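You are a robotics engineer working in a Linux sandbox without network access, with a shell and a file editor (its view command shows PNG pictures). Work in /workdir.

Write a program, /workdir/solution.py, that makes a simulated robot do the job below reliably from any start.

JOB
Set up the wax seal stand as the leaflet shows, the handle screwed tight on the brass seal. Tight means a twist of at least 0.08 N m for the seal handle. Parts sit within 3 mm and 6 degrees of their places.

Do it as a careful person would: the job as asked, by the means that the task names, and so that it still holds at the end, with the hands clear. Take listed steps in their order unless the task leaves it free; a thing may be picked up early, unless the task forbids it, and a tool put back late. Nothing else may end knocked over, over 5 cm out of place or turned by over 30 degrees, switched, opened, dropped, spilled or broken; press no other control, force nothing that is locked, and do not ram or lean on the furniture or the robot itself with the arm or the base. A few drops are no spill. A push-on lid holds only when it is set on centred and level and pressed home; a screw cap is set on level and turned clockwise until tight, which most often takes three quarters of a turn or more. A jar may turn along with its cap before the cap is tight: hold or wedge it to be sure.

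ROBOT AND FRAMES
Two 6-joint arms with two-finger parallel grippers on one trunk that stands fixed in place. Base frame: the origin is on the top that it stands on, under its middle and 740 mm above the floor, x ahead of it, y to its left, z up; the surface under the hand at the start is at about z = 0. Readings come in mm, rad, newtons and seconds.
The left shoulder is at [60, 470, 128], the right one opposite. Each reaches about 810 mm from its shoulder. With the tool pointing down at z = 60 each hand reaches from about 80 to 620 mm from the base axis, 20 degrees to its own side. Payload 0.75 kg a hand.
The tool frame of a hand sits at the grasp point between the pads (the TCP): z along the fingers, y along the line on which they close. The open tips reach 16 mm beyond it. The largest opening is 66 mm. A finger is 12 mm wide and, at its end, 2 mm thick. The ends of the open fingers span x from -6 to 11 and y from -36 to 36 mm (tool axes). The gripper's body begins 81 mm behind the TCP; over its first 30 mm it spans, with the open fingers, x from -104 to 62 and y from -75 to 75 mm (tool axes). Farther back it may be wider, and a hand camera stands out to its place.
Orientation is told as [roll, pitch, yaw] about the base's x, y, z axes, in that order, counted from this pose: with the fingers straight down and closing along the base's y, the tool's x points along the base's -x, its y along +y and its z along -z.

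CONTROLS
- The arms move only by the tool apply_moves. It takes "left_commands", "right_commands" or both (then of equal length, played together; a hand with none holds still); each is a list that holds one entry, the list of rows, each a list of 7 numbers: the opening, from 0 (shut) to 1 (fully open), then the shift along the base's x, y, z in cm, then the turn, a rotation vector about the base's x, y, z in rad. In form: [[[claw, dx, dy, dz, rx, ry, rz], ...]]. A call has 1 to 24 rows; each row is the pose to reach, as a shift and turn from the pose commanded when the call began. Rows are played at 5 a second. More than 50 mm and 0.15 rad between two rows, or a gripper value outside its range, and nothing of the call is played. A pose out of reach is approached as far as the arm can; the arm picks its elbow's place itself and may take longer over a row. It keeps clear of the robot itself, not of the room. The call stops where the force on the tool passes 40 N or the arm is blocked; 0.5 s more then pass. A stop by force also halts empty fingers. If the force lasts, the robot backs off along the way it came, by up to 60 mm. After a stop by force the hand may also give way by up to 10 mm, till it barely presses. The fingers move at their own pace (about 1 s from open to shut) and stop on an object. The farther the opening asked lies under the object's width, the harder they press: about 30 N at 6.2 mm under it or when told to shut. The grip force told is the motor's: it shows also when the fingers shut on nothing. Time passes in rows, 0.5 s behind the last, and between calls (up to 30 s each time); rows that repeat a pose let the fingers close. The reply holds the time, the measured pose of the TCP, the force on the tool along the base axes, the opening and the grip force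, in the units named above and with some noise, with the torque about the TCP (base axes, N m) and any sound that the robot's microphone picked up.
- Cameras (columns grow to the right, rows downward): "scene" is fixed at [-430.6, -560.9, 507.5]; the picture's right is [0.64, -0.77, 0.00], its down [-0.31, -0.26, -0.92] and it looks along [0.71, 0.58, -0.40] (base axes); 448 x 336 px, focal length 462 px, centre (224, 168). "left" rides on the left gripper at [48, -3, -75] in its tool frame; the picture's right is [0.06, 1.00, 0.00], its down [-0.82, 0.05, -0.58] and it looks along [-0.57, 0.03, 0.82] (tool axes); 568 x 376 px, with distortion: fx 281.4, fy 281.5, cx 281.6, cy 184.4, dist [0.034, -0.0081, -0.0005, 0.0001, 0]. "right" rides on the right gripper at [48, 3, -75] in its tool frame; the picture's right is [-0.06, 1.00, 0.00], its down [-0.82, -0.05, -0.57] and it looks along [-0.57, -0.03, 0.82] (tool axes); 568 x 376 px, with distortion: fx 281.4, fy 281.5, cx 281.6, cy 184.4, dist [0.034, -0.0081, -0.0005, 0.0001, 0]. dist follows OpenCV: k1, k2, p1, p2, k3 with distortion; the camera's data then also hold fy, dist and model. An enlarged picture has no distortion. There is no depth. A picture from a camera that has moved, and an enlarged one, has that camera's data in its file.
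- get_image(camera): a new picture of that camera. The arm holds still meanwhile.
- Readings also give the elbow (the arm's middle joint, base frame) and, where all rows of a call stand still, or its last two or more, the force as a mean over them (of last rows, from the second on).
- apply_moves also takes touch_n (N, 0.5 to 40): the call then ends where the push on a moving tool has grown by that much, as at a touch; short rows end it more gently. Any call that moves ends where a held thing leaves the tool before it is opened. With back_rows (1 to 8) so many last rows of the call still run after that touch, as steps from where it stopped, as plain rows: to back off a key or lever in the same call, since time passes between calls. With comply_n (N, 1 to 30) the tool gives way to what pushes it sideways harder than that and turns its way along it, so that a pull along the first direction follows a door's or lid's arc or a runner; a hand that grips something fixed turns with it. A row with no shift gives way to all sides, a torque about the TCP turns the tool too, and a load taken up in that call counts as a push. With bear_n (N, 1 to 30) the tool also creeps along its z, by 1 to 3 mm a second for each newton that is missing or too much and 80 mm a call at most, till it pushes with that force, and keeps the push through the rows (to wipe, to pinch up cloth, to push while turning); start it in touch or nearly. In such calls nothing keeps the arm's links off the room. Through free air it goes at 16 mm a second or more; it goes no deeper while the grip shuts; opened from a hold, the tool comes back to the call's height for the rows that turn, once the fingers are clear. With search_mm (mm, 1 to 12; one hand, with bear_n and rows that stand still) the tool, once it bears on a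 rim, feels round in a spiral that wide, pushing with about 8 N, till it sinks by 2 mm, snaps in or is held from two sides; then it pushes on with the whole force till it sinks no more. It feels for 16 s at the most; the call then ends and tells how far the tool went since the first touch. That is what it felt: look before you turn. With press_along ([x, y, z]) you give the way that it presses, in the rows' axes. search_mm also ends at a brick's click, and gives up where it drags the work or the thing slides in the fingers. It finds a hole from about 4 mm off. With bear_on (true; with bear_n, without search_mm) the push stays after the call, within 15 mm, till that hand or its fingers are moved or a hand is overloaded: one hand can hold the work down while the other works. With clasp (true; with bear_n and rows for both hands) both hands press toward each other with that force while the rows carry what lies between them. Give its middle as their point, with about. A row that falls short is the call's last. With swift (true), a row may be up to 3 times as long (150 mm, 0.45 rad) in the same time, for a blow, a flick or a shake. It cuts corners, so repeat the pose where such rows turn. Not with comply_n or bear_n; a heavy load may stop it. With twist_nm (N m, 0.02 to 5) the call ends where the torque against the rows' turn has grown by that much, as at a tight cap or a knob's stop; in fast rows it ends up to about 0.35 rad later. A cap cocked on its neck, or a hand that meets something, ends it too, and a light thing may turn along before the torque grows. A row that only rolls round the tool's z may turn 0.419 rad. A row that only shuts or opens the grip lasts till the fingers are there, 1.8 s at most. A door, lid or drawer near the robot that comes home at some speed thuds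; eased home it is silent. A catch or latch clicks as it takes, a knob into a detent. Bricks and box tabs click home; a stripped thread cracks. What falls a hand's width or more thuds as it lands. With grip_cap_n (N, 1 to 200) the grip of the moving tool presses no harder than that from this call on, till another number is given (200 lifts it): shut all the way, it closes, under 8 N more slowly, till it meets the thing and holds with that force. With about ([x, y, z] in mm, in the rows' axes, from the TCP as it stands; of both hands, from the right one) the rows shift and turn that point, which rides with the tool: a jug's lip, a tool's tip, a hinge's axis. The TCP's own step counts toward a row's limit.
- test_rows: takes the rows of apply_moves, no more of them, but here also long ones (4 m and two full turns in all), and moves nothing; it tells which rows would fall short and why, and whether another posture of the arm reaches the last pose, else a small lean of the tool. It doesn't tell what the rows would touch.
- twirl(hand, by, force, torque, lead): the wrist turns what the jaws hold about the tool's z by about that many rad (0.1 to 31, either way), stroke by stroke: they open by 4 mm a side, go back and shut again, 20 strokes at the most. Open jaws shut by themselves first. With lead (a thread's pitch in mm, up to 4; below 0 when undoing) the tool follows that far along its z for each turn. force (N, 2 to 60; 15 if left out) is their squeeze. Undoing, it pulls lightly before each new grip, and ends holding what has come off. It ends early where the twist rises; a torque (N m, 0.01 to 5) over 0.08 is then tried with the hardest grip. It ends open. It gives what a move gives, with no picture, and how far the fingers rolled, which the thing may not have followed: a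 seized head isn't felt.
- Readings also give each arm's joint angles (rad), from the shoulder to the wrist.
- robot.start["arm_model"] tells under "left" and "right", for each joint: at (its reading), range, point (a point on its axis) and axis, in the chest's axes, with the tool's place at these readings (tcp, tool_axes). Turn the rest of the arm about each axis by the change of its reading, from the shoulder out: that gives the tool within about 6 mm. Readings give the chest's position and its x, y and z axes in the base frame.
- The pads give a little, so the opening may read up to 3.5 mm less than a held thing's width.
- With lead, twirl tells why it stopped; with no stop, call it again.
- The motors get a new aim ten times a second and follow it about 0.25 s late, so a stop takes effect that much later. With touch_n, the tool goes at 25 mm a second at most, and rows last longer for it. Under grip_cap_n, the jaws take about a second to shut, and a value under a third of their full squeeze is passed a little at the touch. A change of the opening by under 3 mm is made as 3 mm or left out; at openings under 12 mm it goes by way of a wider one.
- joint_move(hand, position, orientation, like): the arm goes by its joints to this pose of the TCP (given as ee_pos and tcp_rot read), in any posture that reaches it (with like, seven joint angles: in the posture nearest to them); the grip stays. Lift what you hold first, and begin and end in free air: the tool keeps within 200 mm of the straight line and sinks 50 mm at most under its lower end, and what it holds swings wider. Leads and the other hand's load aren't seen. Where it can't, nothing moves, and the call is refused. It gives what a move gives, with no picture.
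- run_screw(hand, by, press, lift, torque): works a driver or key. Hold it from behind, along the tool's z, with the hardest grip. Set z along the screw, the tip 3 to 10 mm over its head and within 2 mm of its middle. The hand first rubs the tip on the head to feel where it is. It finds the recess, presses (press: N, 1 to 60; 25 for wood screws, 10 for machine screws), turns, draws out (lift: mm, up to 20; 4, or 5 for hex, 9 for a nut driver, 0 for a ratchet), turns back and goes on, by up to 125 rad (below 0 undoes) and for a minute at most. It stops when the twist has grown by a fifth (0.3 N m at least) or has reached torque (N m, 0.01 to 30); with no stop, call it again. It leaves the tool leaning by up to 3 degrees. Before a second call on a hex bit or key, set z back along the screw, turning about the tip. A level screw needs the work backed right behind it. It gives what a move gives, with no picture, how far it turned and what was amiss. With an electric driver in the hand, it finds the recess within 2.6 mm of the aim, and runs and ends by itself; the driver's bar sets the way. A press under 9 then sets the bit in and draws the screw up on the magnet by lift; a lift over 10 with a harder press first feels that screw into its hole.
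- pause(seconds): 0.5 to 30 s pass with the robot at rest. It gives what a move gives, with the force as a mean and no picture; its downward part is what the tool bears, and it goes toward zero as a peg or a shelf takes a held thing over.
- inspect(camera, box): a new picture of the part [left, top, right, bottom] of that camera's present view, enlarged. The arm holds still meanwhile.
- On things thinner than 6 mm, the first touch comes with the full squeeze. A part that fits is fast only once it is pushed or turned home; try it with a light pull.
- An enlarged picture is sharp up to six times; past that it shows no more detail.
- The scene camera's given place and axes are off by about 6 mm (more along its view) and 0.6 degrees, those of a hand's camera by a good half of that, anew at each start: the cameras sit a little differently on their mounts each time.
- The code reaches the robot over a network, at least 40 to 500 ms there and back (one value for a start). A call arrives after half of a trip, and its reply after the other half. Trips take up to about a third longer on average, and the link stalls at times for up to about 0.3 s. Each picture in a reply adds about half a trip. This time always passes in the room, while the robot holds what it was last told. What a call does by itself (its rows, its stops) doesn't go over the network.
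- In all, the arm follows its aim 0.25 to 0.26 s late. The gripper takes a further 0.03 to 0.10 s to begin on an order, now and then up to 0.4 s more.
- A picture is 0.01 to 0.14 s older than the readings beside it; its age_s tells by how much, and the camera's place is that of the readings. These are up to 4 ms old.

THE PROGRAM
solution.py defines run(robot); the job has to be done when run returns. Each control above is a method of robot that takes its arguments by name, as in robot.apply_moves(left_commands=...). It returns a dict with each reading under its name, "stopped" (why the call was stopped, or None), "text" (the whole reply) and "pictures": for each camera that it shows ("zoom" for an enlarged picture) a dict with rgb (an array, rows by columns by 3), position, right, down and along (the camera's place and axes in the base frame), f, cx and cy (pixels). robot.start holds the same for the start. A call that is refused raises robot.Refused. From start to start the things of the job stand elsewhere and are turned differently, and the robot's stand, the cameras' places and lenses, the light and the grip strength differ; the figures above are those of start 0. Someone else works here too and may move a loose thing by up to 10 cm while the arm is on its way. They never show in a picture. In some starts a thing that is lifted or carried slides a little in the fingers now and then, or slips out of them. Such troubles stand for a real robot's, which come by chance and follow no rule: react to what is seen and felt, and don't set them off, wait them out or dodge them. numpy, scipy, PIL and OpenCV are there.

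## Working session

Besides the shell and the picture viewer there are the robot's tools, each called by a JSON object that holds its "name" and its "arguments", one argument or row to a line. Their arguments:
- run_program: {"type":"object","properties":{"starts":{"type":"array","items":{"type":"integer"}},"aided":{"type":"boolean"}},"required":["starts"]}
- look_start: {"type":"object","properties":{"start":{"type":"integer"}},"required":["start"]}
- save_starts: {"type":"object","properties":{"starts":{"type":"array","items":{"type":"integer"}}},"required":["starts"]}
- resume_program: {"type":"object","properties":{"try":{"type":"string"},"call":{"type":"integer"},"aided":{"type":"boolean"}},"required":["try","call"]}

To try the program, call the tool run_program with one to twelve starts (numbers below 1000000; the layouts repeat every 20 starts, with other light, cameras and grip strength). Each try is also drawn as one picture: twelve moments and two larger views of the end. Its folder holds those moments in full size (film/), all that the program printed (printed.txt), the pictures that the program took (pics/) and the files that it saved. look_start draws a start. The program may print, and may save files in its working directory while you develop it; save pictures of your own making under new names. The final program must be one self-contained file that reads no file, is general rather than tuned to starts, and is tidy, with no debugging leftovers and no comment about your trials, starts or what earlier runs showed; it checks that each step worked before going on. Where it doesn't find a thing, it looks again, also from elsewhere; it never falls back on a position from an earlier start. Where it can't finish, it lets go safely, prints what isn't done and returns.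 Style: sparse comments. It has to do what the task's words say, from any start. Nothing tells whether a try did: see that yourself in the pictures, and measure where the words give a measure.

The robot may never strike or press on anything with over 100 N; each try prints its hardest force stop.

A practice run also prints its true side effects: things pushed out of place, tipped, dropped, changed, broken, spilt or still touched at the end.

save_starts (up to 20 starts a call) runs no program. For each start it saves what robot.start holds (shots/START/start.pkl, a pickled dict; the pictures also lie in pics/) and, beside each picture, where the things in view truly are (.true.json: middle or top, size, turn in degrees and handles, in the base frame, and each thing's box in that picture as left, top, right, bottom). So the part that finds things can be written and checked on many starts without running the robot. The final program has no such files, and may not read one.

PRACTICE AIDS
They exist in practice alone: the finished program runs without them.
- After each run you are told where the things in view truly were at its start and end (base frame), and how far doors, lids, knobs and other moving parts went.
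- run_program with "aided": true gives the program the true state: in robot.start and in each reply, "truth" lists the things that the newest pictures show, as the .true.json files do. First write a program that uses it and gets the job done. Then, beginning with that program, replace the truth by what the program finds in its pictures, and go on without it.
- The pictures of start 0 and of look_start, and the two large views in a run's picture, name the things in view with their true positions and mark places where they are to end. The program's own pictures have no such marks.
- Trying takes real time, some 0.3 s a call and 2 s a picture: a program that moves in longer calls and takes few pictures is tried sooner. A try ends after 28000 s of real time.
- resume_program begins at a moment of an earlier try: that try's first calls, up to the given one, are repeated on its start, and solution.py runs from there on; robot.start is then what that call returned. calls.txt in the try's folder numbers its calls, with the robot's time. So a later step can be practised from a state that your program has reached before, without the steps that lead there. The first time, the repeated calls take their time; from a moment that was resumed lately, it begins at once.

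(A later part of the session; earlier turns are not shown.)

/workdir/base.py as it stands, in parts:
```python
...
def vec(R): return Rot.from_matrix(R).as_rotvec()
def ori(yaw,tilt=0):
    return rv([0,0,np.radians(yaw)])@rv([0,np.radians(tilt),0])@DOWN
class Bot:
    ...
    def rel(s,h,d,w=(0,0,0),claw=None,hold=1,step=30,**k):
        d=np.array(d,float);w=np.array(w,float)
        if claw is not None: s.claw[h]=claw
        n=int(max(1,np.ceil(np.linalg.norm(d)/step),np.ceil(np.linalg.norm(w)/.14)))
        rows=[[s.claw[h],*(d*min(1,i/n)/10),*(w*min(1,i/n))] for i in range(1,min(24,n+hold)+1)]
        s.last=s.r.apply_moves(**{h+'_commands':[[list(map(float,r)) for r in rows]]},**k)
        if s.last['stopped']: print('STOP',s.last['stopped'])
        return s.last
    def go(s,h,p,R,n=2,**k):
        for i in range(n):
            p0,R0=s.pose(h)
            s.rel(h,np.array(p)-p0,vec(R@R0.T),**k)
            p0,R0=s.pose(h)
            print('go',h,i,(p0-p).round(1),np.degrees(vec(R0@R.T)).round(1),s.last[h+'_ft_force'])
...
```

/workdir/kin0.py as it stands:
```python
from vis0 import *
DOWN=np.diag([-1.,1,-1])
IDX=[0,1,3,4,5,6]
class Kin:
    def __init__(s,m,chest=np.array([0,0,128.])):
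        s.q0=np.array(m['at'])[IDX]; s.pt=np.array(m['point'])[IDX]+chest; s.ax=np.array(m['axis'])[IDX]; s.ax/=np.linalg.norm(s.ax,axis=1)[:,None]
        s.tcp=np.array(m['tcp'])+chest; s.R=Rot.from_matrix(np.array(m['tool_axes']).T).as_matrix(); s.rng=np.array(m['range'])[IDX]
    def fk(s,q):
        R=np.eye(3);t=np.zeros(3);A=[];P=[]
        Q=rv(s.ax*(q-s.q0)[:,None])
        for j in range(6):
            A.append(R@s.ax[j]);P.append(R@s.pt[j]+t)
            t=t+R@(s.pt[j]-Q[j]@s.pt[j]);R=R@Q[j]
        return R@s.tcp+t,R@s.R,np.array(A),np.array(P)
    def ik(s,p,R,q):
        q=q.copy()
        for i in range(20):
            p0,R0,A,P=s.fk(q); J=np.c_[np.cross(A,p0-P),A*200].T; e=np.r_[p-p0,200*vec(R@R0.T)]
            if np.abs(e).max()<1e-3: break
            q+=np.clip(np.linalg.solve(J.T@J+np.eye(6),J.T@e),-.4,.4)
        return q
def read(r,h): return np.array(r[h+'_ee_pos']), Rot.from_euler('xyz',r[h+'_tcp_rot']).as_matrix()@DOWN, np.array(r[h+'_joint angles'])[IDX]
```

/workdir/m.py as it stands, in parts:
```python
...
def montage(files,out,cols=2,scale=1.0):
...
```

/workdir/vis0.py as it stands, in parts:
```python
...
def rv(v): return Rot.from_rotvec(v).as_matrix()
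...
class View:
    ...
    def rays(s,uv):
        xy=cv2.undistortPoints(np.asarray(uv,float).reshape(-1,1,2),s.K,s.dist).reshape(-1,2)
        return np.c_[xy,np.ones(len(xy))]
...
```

```bash
cd /workdir; cat > plot.py <<'E'
import numpy as np,cv2
def scatter(x,y,title='',w=280,h=220,c=None):
    im=np.full((h,w,3),255,'u1'); x=np.array(x);y=np.array(y)
    X=((x-x.min())/(np.ptp(x)+1e-9)*(w-20)+10).astype(int);Y=(h-20-(y-y.min())/(np.ptp(y)+1e-9)*(h-45)).astype(int)
    for i,(a,b) in enumerate(zip(X,Y)): cv2.circle(im,(a,b),2,(200,0,0) if c is None or c[i] else (0,0,220),-1)
    cv2.putText(im,f'{title} y {y.min():.2f}..{y.max():.2f}',(2,12),0,.42,(0,0,0));cv2.putText(im,f'x {x.min():.2f}..{x.max():.2f}',(2,h-4),0,.42,(0,0,0))
    cv2.rectangle(im,(0,0),(w-1,h-1),(0,0,0));return im
E
cat > e5.py <<'E'
import pickle,sys,m
from kin0 import *
from plot import *
ims=[]
for run,h in (('004_start0','right'),('004_start13','right'),('004_start13','left')):
    moves,start=pickle.load(open(f'runs/{run}/moves.pkl','rb'))
    K=Kin(start['arm_model'][h]); pc,Rc,q=read(start,h); qc=q.copy(); ql=q.copy(); rows=[]
    M=[(k,r) for k,r in moves if h+'_commands' in k][-45:-1]
    pc,Rc,q=read(M[0][1],h);qc=q=ql=K.ik(pc,Rc,q)
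    for i,(k,r) in enumerate(M[1:]):
        row=np.array(k[h+'_commands'][0][-1]); pc=pc+row[1:4]*10; Rc=rv(row[4:])@Rc
        p,R,q=read(r,h); q=K.ik(p,R,q); qn=K.ik(pc,Rc,q)
        _,_,A,P=K.fk(q); tau=np.r_[(np.cross(A,p-P)@np.array(r[h+'_ft_force'])/1000)[:3],(A@np.array(r[h+'_torque']))[3:]]
        rows.append((np.degrees(qn-q),np.degrees(q-ql),tau)); qc=qn;ql=q
    r=np.array(rows)
    ims+=[scatter(r[:,1,j],r[:,0,j],f'J{j+1} lag/dq') for j in range(6)]+[scatter(r[:,0,j],r[:,2,j],f'J{j+1} tau/lag') for j in range(6)]
m.montage(ims,'v/a.png',6)
E
python3 e5.py
```

```text
(no output)
```

View /workdir/v/a.png

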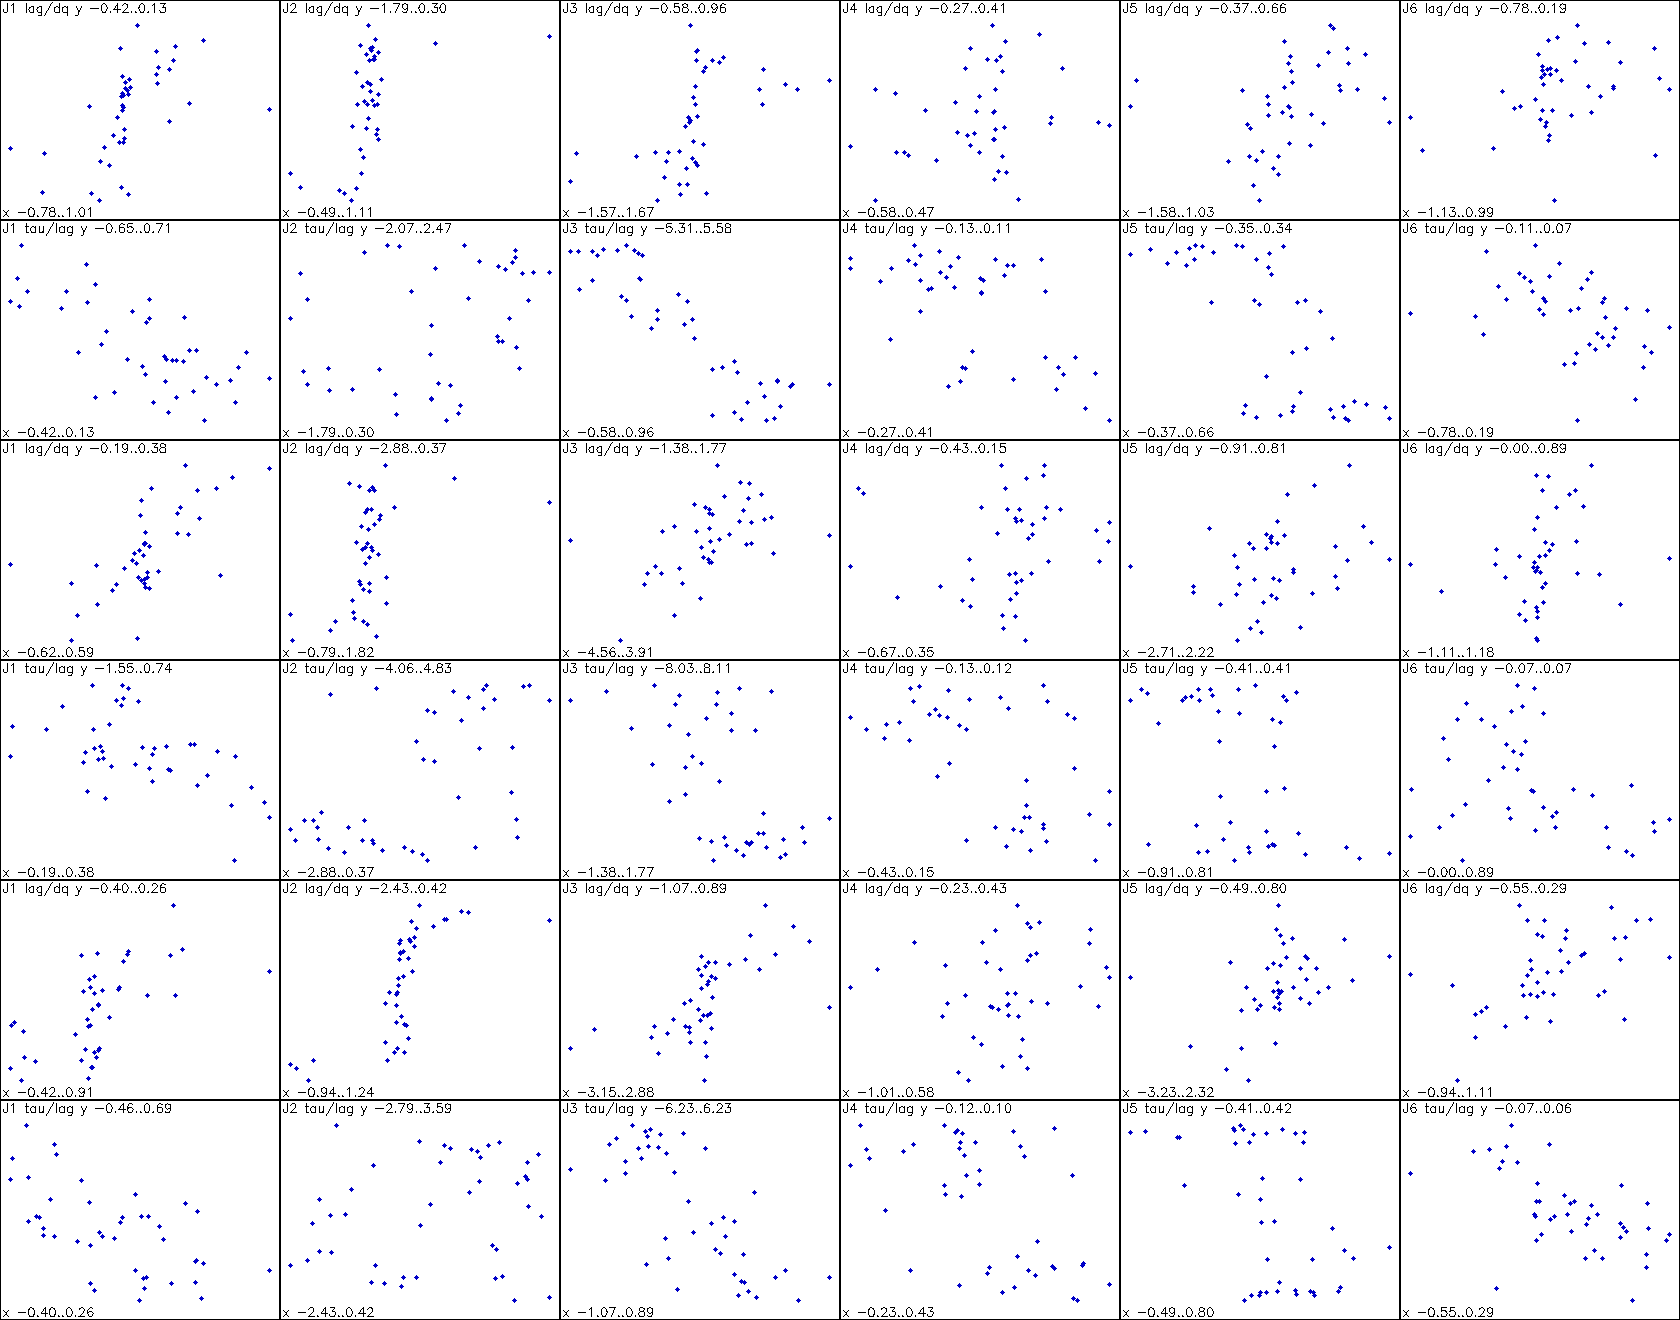

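```bash
cd /workdir; (sed 's/^        *print(.go.*$//' base.py; sed -n '/^IDX/,$p' kin0.py) > solution.py; cat >> solution.py <<'E'
def run(robot):
    b=Bot(robot); h='right'; K=Kin(robot.start['arm_model'][h])
    b.go('left',[230,380,250],ori(-30),1)
    b.go(h,[295,-25,120],ori(70),2)
    p,R,q=read(b.last,h); qc=K.ik(p,R,q); q0=qc.copy(); out=[]
    def step(dq,tag,hold=2):
        nonlocal qc
        p0,R0,_,_=K.fk(qc); qc=qc+np.radians(dq); p1,R1,_,_=K.fk(qc)
        b.rel(h,p1-p0,vec(R1@R0.T),hold=hold)
        p,R,q=read(b.last,h); q=K.ik(p,R,q)
        out.append((tag,np.degrees(qc-q0),np.degrees(q-q0),p,b.last[h+'_ft_force']))
    for j,s in((1,.45),(2,.4),(0,.2),(4,.25)):
        for sg in [1]*7+[-1]*14+[1]*7: step(np.eye(6)[j]*s*sg,j)
    for i in range(5): step(np.zeros(6),9,hold=8)
    pickle.dump(out,open('st.pkl','wb'))
E
```

```text
(no output)
```

{"name": "run_program", "arguments": {
  "starts": [13]
}}

```text
start 13: the program ran to its end; ended at 156 s after 120 calls; force stops 0; side effects: none; picture: runs/005_start13/film.png
truly, at the start (base frame, mm): tea light middle [402.0, 180.0, 15.0], turned -72.0 degrees; wax stove middle [304.0, -147.0, 35.0], turned 41.0 degrees; melting spoon middle [242.0, 246.0, 15.0], turned 87.0 degrees; brass seal middle [254.0, -250.0, 16.0], turned 74.0 degrees; seal handle middle [193.0, -151.0, 16.0], turned -126.0 degrees; marble stand middle [295.0, 25.0, 47.0], turned -90.0 degrees; wax seal board middle [315.0, 25.0, 10.0], turned -90.0 degrees; wax seal stand leaflet middle [604.0, -34.0, 133.0], turned -90.0 degrees
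truly, at the end (base frame, mm): tea light middle [402.0, 180.0, 15.0], turned -72.0 degrees; wax stove middle [304.0, -147.0, 35.0], turned 41.0 degrees; melting spoon middle [242.0, 246.0, 15.0], turned 87.0 degrees; brass seal middle [254.0, -250.0, 16.0], turned 74.0 degrees; seal handle middle [193.0, -151.0, 16.0], turned -126.0 degrees; marble stand middle [295.0, 25.0, 47.0], turned -90.0 degrees; wax seal board middle [315.0, 25.0, 10.0], turned -90.0 degrees; wax seal stand leaflet middle [604.0, -34.0, 133.0], turned -90.0 degrees
```

```bash
cd /workdir; python3 - <<'E'
import pickle,glob,numpy as np
np.set_printoptions(suppress=True,linewidth=220,precision=2)
o=pickle.load(open(sorted(glob.glob('runs/*/st.pkl'))[-1],'rb'))
for j in(1,2,0,4,9):
    r=[x for x in o if x[0]==j]
    print('J',j+1)
    if j<9: print('cmd',np.array([x[1][j] for x in r]))
    for k in (range(6) if j in(1,9) else [j]): print(' q',k+1,np.array([x[2][k] for x in r]))
E
```

```text
J 2
cmd [ 0.45  0.9   1.35  1.8   2.25  2.7   3.15  2.7   2.25  1.8   1.35  0.9   0.45  0.   -0.45 -0.9  -1.35 -1.8  -2.25 -2.7  -3.15 -2.7  -2.25 -1.8  -1.35 -0.9  -0.45  0.  ]
 q 1 [0.05 0.05 0.06 0.09 0.09 0.11 0.1  0.1  0.12 0.11 0.1  0.07 0.06 0.1  0.06 0.05 0.06 0.07 0.06 0.07 0.03 0.04 0.08 0.08 0.06 0.07 0.06 0.09]
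 q 2 [ 0.22  0.5   1.05  1.69  1.75  2.08  2.59  2.56  2.65  2.65  2.62  2.54  2.54  1.75  1.41  1.26  0.53  0.36  0.   -0.44 -0.86 -0.85 -0.83 -0.85 -0.86 -0.88 -0.81 -0.46]
 q 3 [ 0.11  0.11 -0.07 -0.08  0.11  0.24  0.2   0.3   0.15  0.11  0.1   0.12  0.05  0.13  0.14  0.14  0.08  0.1  -0.05 -0.21 -0.42 -0.55 -0.27 -0.29 -0.24 -0.16 -0.21 -0.07]
 q 4 [-0.08 -0.29 -0.33 -0.34 -0.36 -0.39 -0.34 -0.36 -0.5  -0.5  -0.37 -0.12 -0.12 -0.32 -0.28 -0.28 -0.33 -0.29 -0.38 -0.48 -0.36 -0.36 -0.35 -0.43 -0.49 -0.43 -0.39 -0.39]
 q 5 [-0.57 -0.6  -0.33 -0.16 -0.64 -0.47 -0.51 -0.43 -0.27 -0.23 -0.28 -0.3  -0.23 -0.54 -0.49 -0.34 -0.37 -0.1  -0.13 -0.05  0.19 -0.1  -0.45 -0.26 -0.3  -0.36 -0.26 -0.34]
 q 6 [ 0.05 -0.03 -0.01  0.02  0.02  0.05  0.03  0.04  0.07  0.06  0.03 -0.03 -0.04  0.02 -0.02 -0.03 -0.01 -0.01 -0.01  0.02 -0.04 -0.03  0.01  0.02  0.01  0.01 -0.01  0.03]
J 3
cmd [ 0.4  0.8  1.2  1.6  2.   2.4  2.8  2.4  2.   1.6  1.2  0.8  0.4  0.  -0.4 -0.8 -1.2 -1.6 -2.  -2.4 -2.8 -2.4 -2.  -1.6 -1.2 -0.8 -0.4  0. ]
 q 3 [ 0.16  0.73  1.2   1.25  1.62  2.5   2.53  2.57  2.39  2.07  1.67  0.55  0.23  0.1  -0.3  -0.52 -0.92 -1.27 -1.51 -2.11 -2.39 -2.56 -2.44 -1.75 -1.28 -0.77 -0.51 -0.29]
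J 1
cmd [ 0.2  0.4  0.6  0.8  1.   1.2  1.4  1.2  1.   0.8  0.6  0.4  0.2  0.  -0.2 -0.4 -0.6 -0.8 -1.  -1.2 -1.4 -1.2 -1.  -0.8 -0.6 -0.4 -0.2  0. ]
 q 1 [ 0.06  0.23  0.47  0.69  0.83  1.01  1.22  1.19  1.18  1.05  0.69  0.54  0.27  0.09 -0.17 -0.19 -0.45 -0.69 -0.83 -0.95 -1.16 -1.16 -1.05 -0.8  -0.61 -0.51 -0.31 -0.13]
J 5
cmd [ 0.25  0.5   0.75  1.    1.25  1.5   1.75  1.5   1.25  1.    0.75  0.5   0.25  0.   -0.25 -0.5  -0.75 -1.   -1.25 -1.5  -1.75 -1.5  -1.25 -1.   -0.75 -0.5  -0.25  0.  ]
 q 5 [-0.21  0.1   0.08  0.52  0.48  1.    1.63  1.25  1.23  0.74  0.74  0.66  0.66  0.31 -0.11 -0.51 -0.59 -0.77 -1.2  -1.73 -1.75 -1.74 -1.75 -1.79 -1.3  -1.36 -0.72 -0.76]
J 10
 q 1 [ 0.04  0.04 -0.02 -0.01 -0.02]
 q 2 [0.45 0.43 0.41 0.41 0.39]
 q 3 [-0.05  0.04  0.12  0.16  0.2 ]
 q 4 [-0.37 -0.38 -0.27 -0.28 -0.28]
 q 5 [-0.68 -0.64 -0.68 -0.66 -0.69]
 q 6 [0.08 0.08 0.01 0.02 0.01]
```

```bash
cd /workdir; python3 - <<'E'
import pickle,m,numpy as np,cv2
L=pickle.load(open('runs/004_start13/log.pkl','rb'))
ims=[]
for e in L:
    if e['tag']=='finger' and e['h']=='left':
        print(e['read']['left_grip_width'],e['pic']['f'],e['pic']['cx'],e['pic']['cy'])
        ims.append((255*(e['pic']['rgb'][...,::-1]/255.)**.6).astype('u1'))
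m.montage([ims[0],ims[2],ims[3],ims[1]],'v/a.png',2,1.4)
E
ls runs/004_start13/film
```

```text
32.9 435.3 278.9 190.9
13.0 435.3 278.9 190.9
0.0 435.3 278.9 190.9
65.6 435.3 278.9 190.9
00_0s.png
01_22s.png
02_34s.png
03_54s.png
04_72s.png
05_90s.png
06_103s.png
07_123s.png
08_149s.png
09_176s.png
10_196s.png
11_229s.png
```

View /workdir/v/a.png

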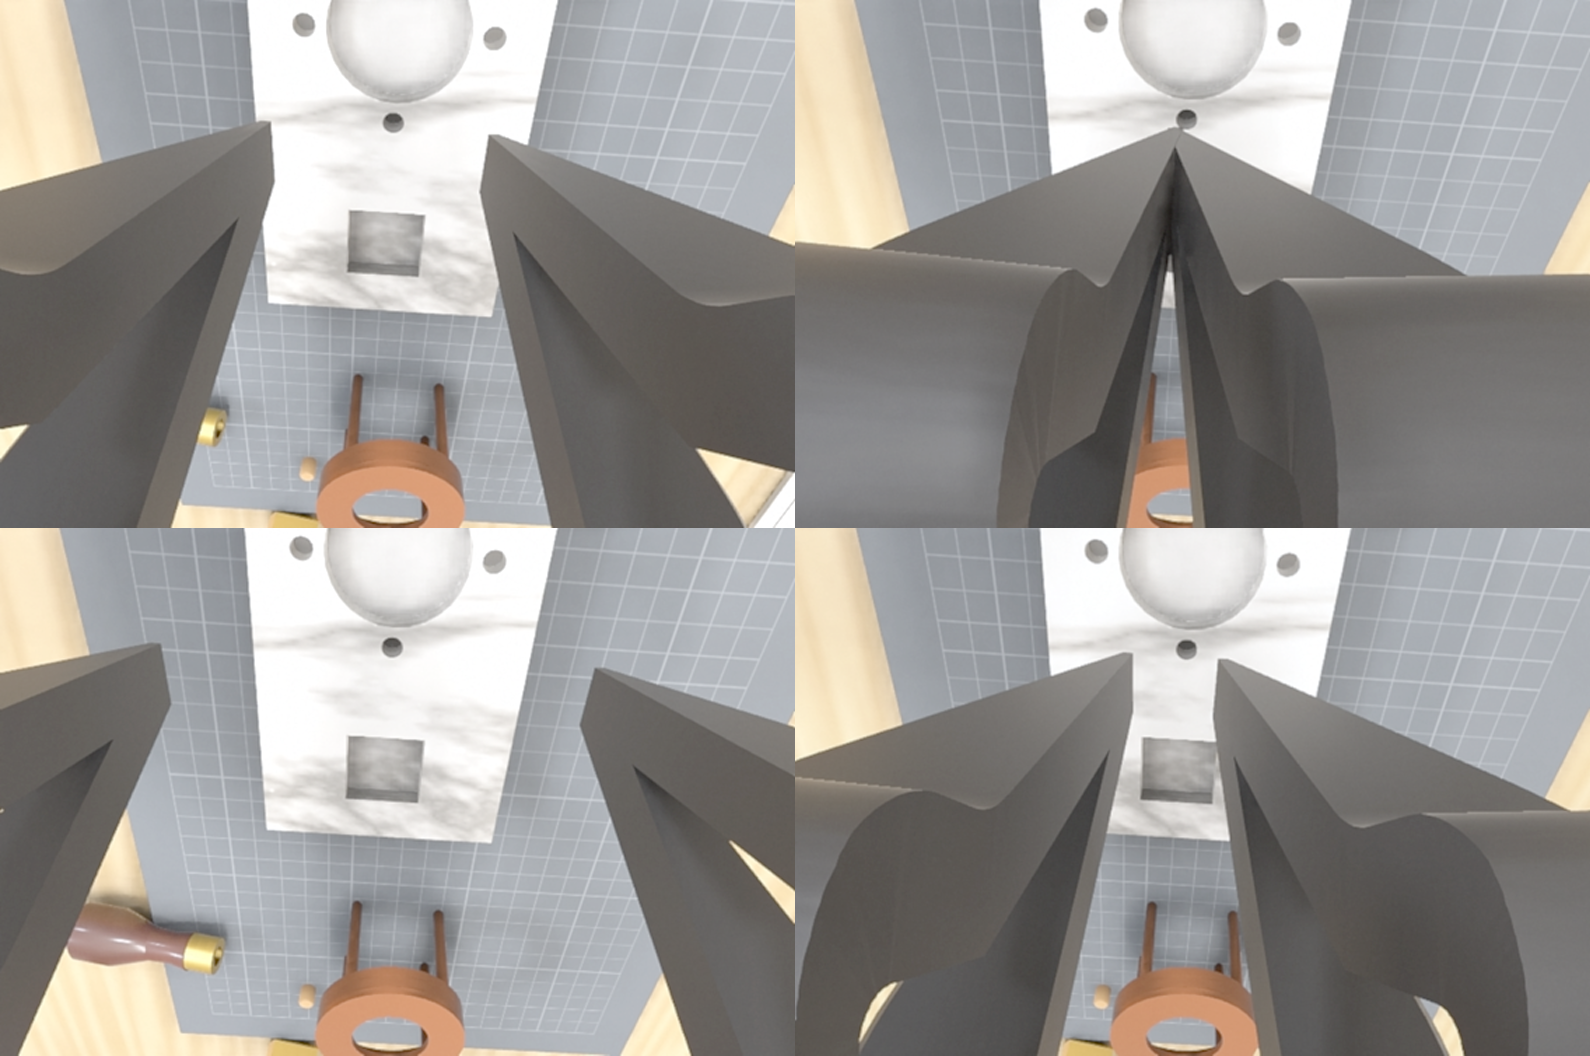

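View /workdir/runs/004_start13/film.png

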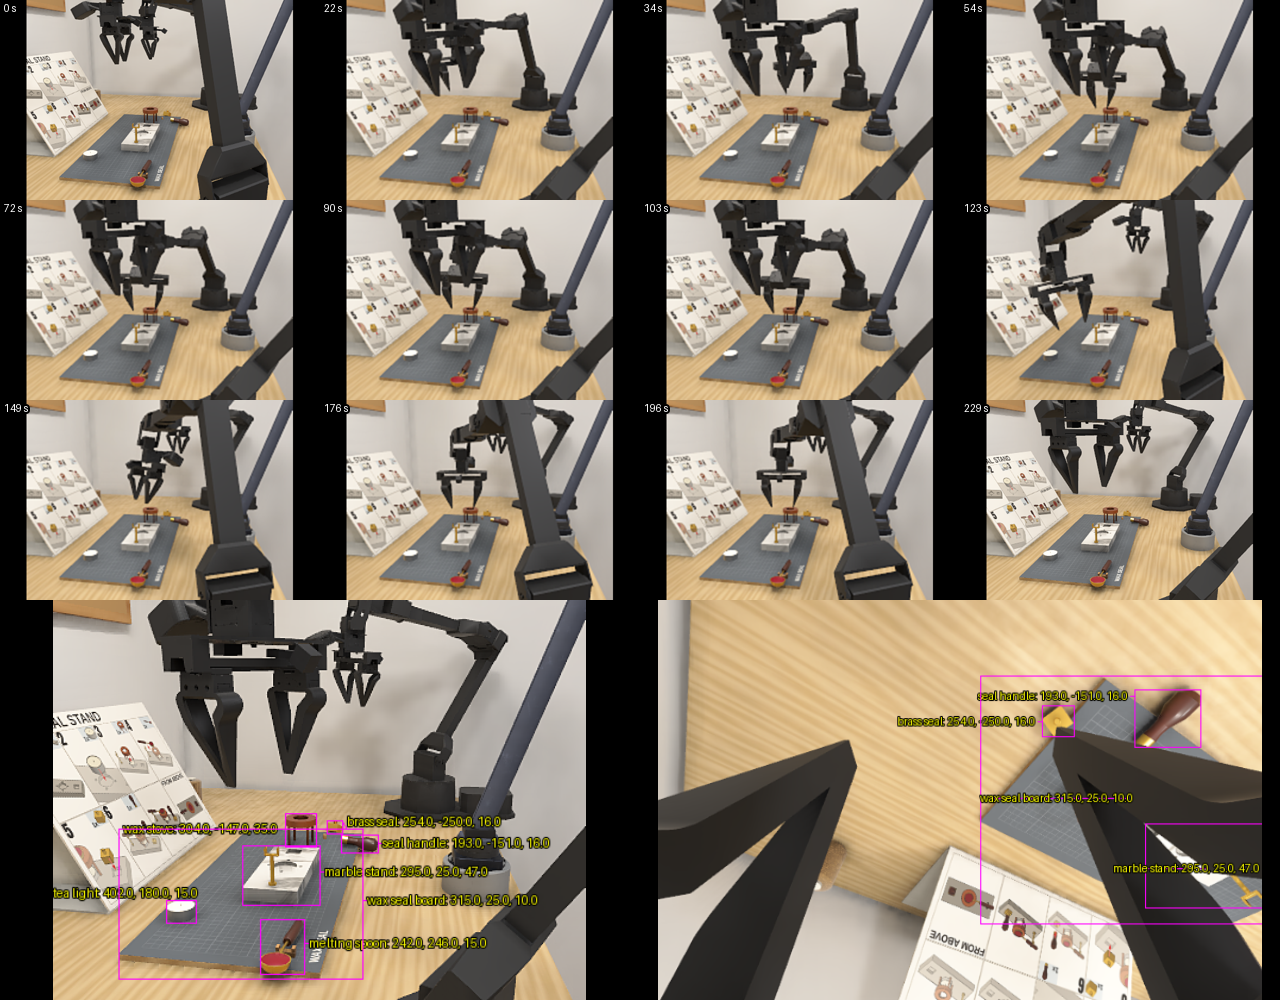

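```bash
cd /workdir; cat > e6.py <<'E'
import pickle
from kin0 import *
np.set_printoptions(suppress=True,linewidth=200,precision=1)
L=[e for e in pickle.load(open('runs/004_start13/log.pkl','rb')) if e['tag']=='finger' and e['h']=='left']
e=L[3];v=View(e['pic']);p,R,q=read(e['read'],'left')
v.c=R.T@(v.c-p)+[-4.2,2.3,3.7]; v.R=rv(np.radians([-.14,-.07,0]))@R.T@v.R; print(v.c,v.R)
def ray(x,y,off): return (v.rays(np.array([[(x-off[0]+.5)/1.4-.5,(y-off[1]+.5)/1.4-.5]]))@v.R.T)[0]
def tri(a,b,sg):
    d1=ray(*a,(0,526));d2=ray(*b,(795,526));c1=v.c-[0,sg*32.8,0];c2=v.c-[0,sg*6.5,0]
    t=np.linalg.lstsq(np.c_[d1,-d2],c2-c1,rcond=None)[0];return c1+d1*t[0],c2+d2*t[1]
def line(a,b,sg):
    n1=np.cross(ray(*a[0],(0,526)),ray(*a[1],(0,526)));n2=np.cross(ray(*b[0],(795,526)),ray(*b[1],(795,526)))
    c1=v.c-[0,sg*32.8,0];c2=v.c-[0,sg*6.5,0]
    return [np.linalg.solve([n1,n2,[0,0,1]],[n1@c1,n2@c2,z]) for z in(16,0,-20,-40)]
print(tri((161,645),(1132,654),-1),tri((171,703),(1132,712),-1),tri((596,668),(1220,659),1),tri((580,725),(1214,715),1))
print(tri((153,643),(1124,653),-1),tri((603,667),(1228,659),1))
print('outer',line([(153,643),(0,680)],[(1124,653),(795,760)],-1),line([(603,667),(795,733)],[(1228,659),(1566,808)],1))
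print('inner',line([(171,703),(20,1052)],[(1132,712),(1066,1052)],-1),line([(580,725),(690,1052)],[(1214,715),(1281,1052)],1))
print('near',line([(161,645),(0,728)],[(1132,654),(1010,790)],-1))
E
python3 e6.py
```

```text
[ 42.9  -0.3 -70.2] [[ 0.1 -0.8 -0.6]
 [ 1.   0.   0. ]
 [-0.  -0.6  0.8]]
(array([ 6.3,  0.6, 17.2]), array([ 6.5,  0.6, 17.3])) (array([-3.3,  0.7, 17.2]), array([-3.3,  0.7, 17.1])) (array([ 6.7,  0.9, 17. ]), array([ 6.6,  0.9, 17. ])) (array([-3.3,  0.9, 17.1]), array([-3.1,  0.9, 17.2]))
(array([ 6.5, -0.6, 17.4]), array([ 6.5, -0.6, 17.4])) (array([ 6.6,  2.2, 17.6]), array([ 6.4,  2.2, 17.5]))
outer [array([ 6.6, -1.8, 16. ]), array([  7.4, -15. ,   0. ]), array([  8.4, -31.5, -20. ]), array([  9.4, -48. , -40. ])] [array([ 7.5,  0.9, 16. ]), array([ 9.4, 11.5,  0. ]), array([ 11.8,  24.8, -20. ]), array([ 14.1,  38.1, -40. ])]
inner [array([-3.6,  0.6, 16. ]), array([-8.7, -0.6,  0. ]), array([-15.,  -2., -20.]), array([-21.3,  -3.5, -40. ])] [array([-4.1,  1.2, 16. ]), array([-12.5,   4.3,   0. ]), array([-23. ,   8.2, -20. ]), array([-33.5,  12.1, -40. ])]
near [array([ 6.3,  0.1, 16. ]), array([ 8.2, -2.7,  0. ]), array([ 10.5,  -6.2, -20. ]), array([ 12.8,  -9.7, -40. ])]
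```

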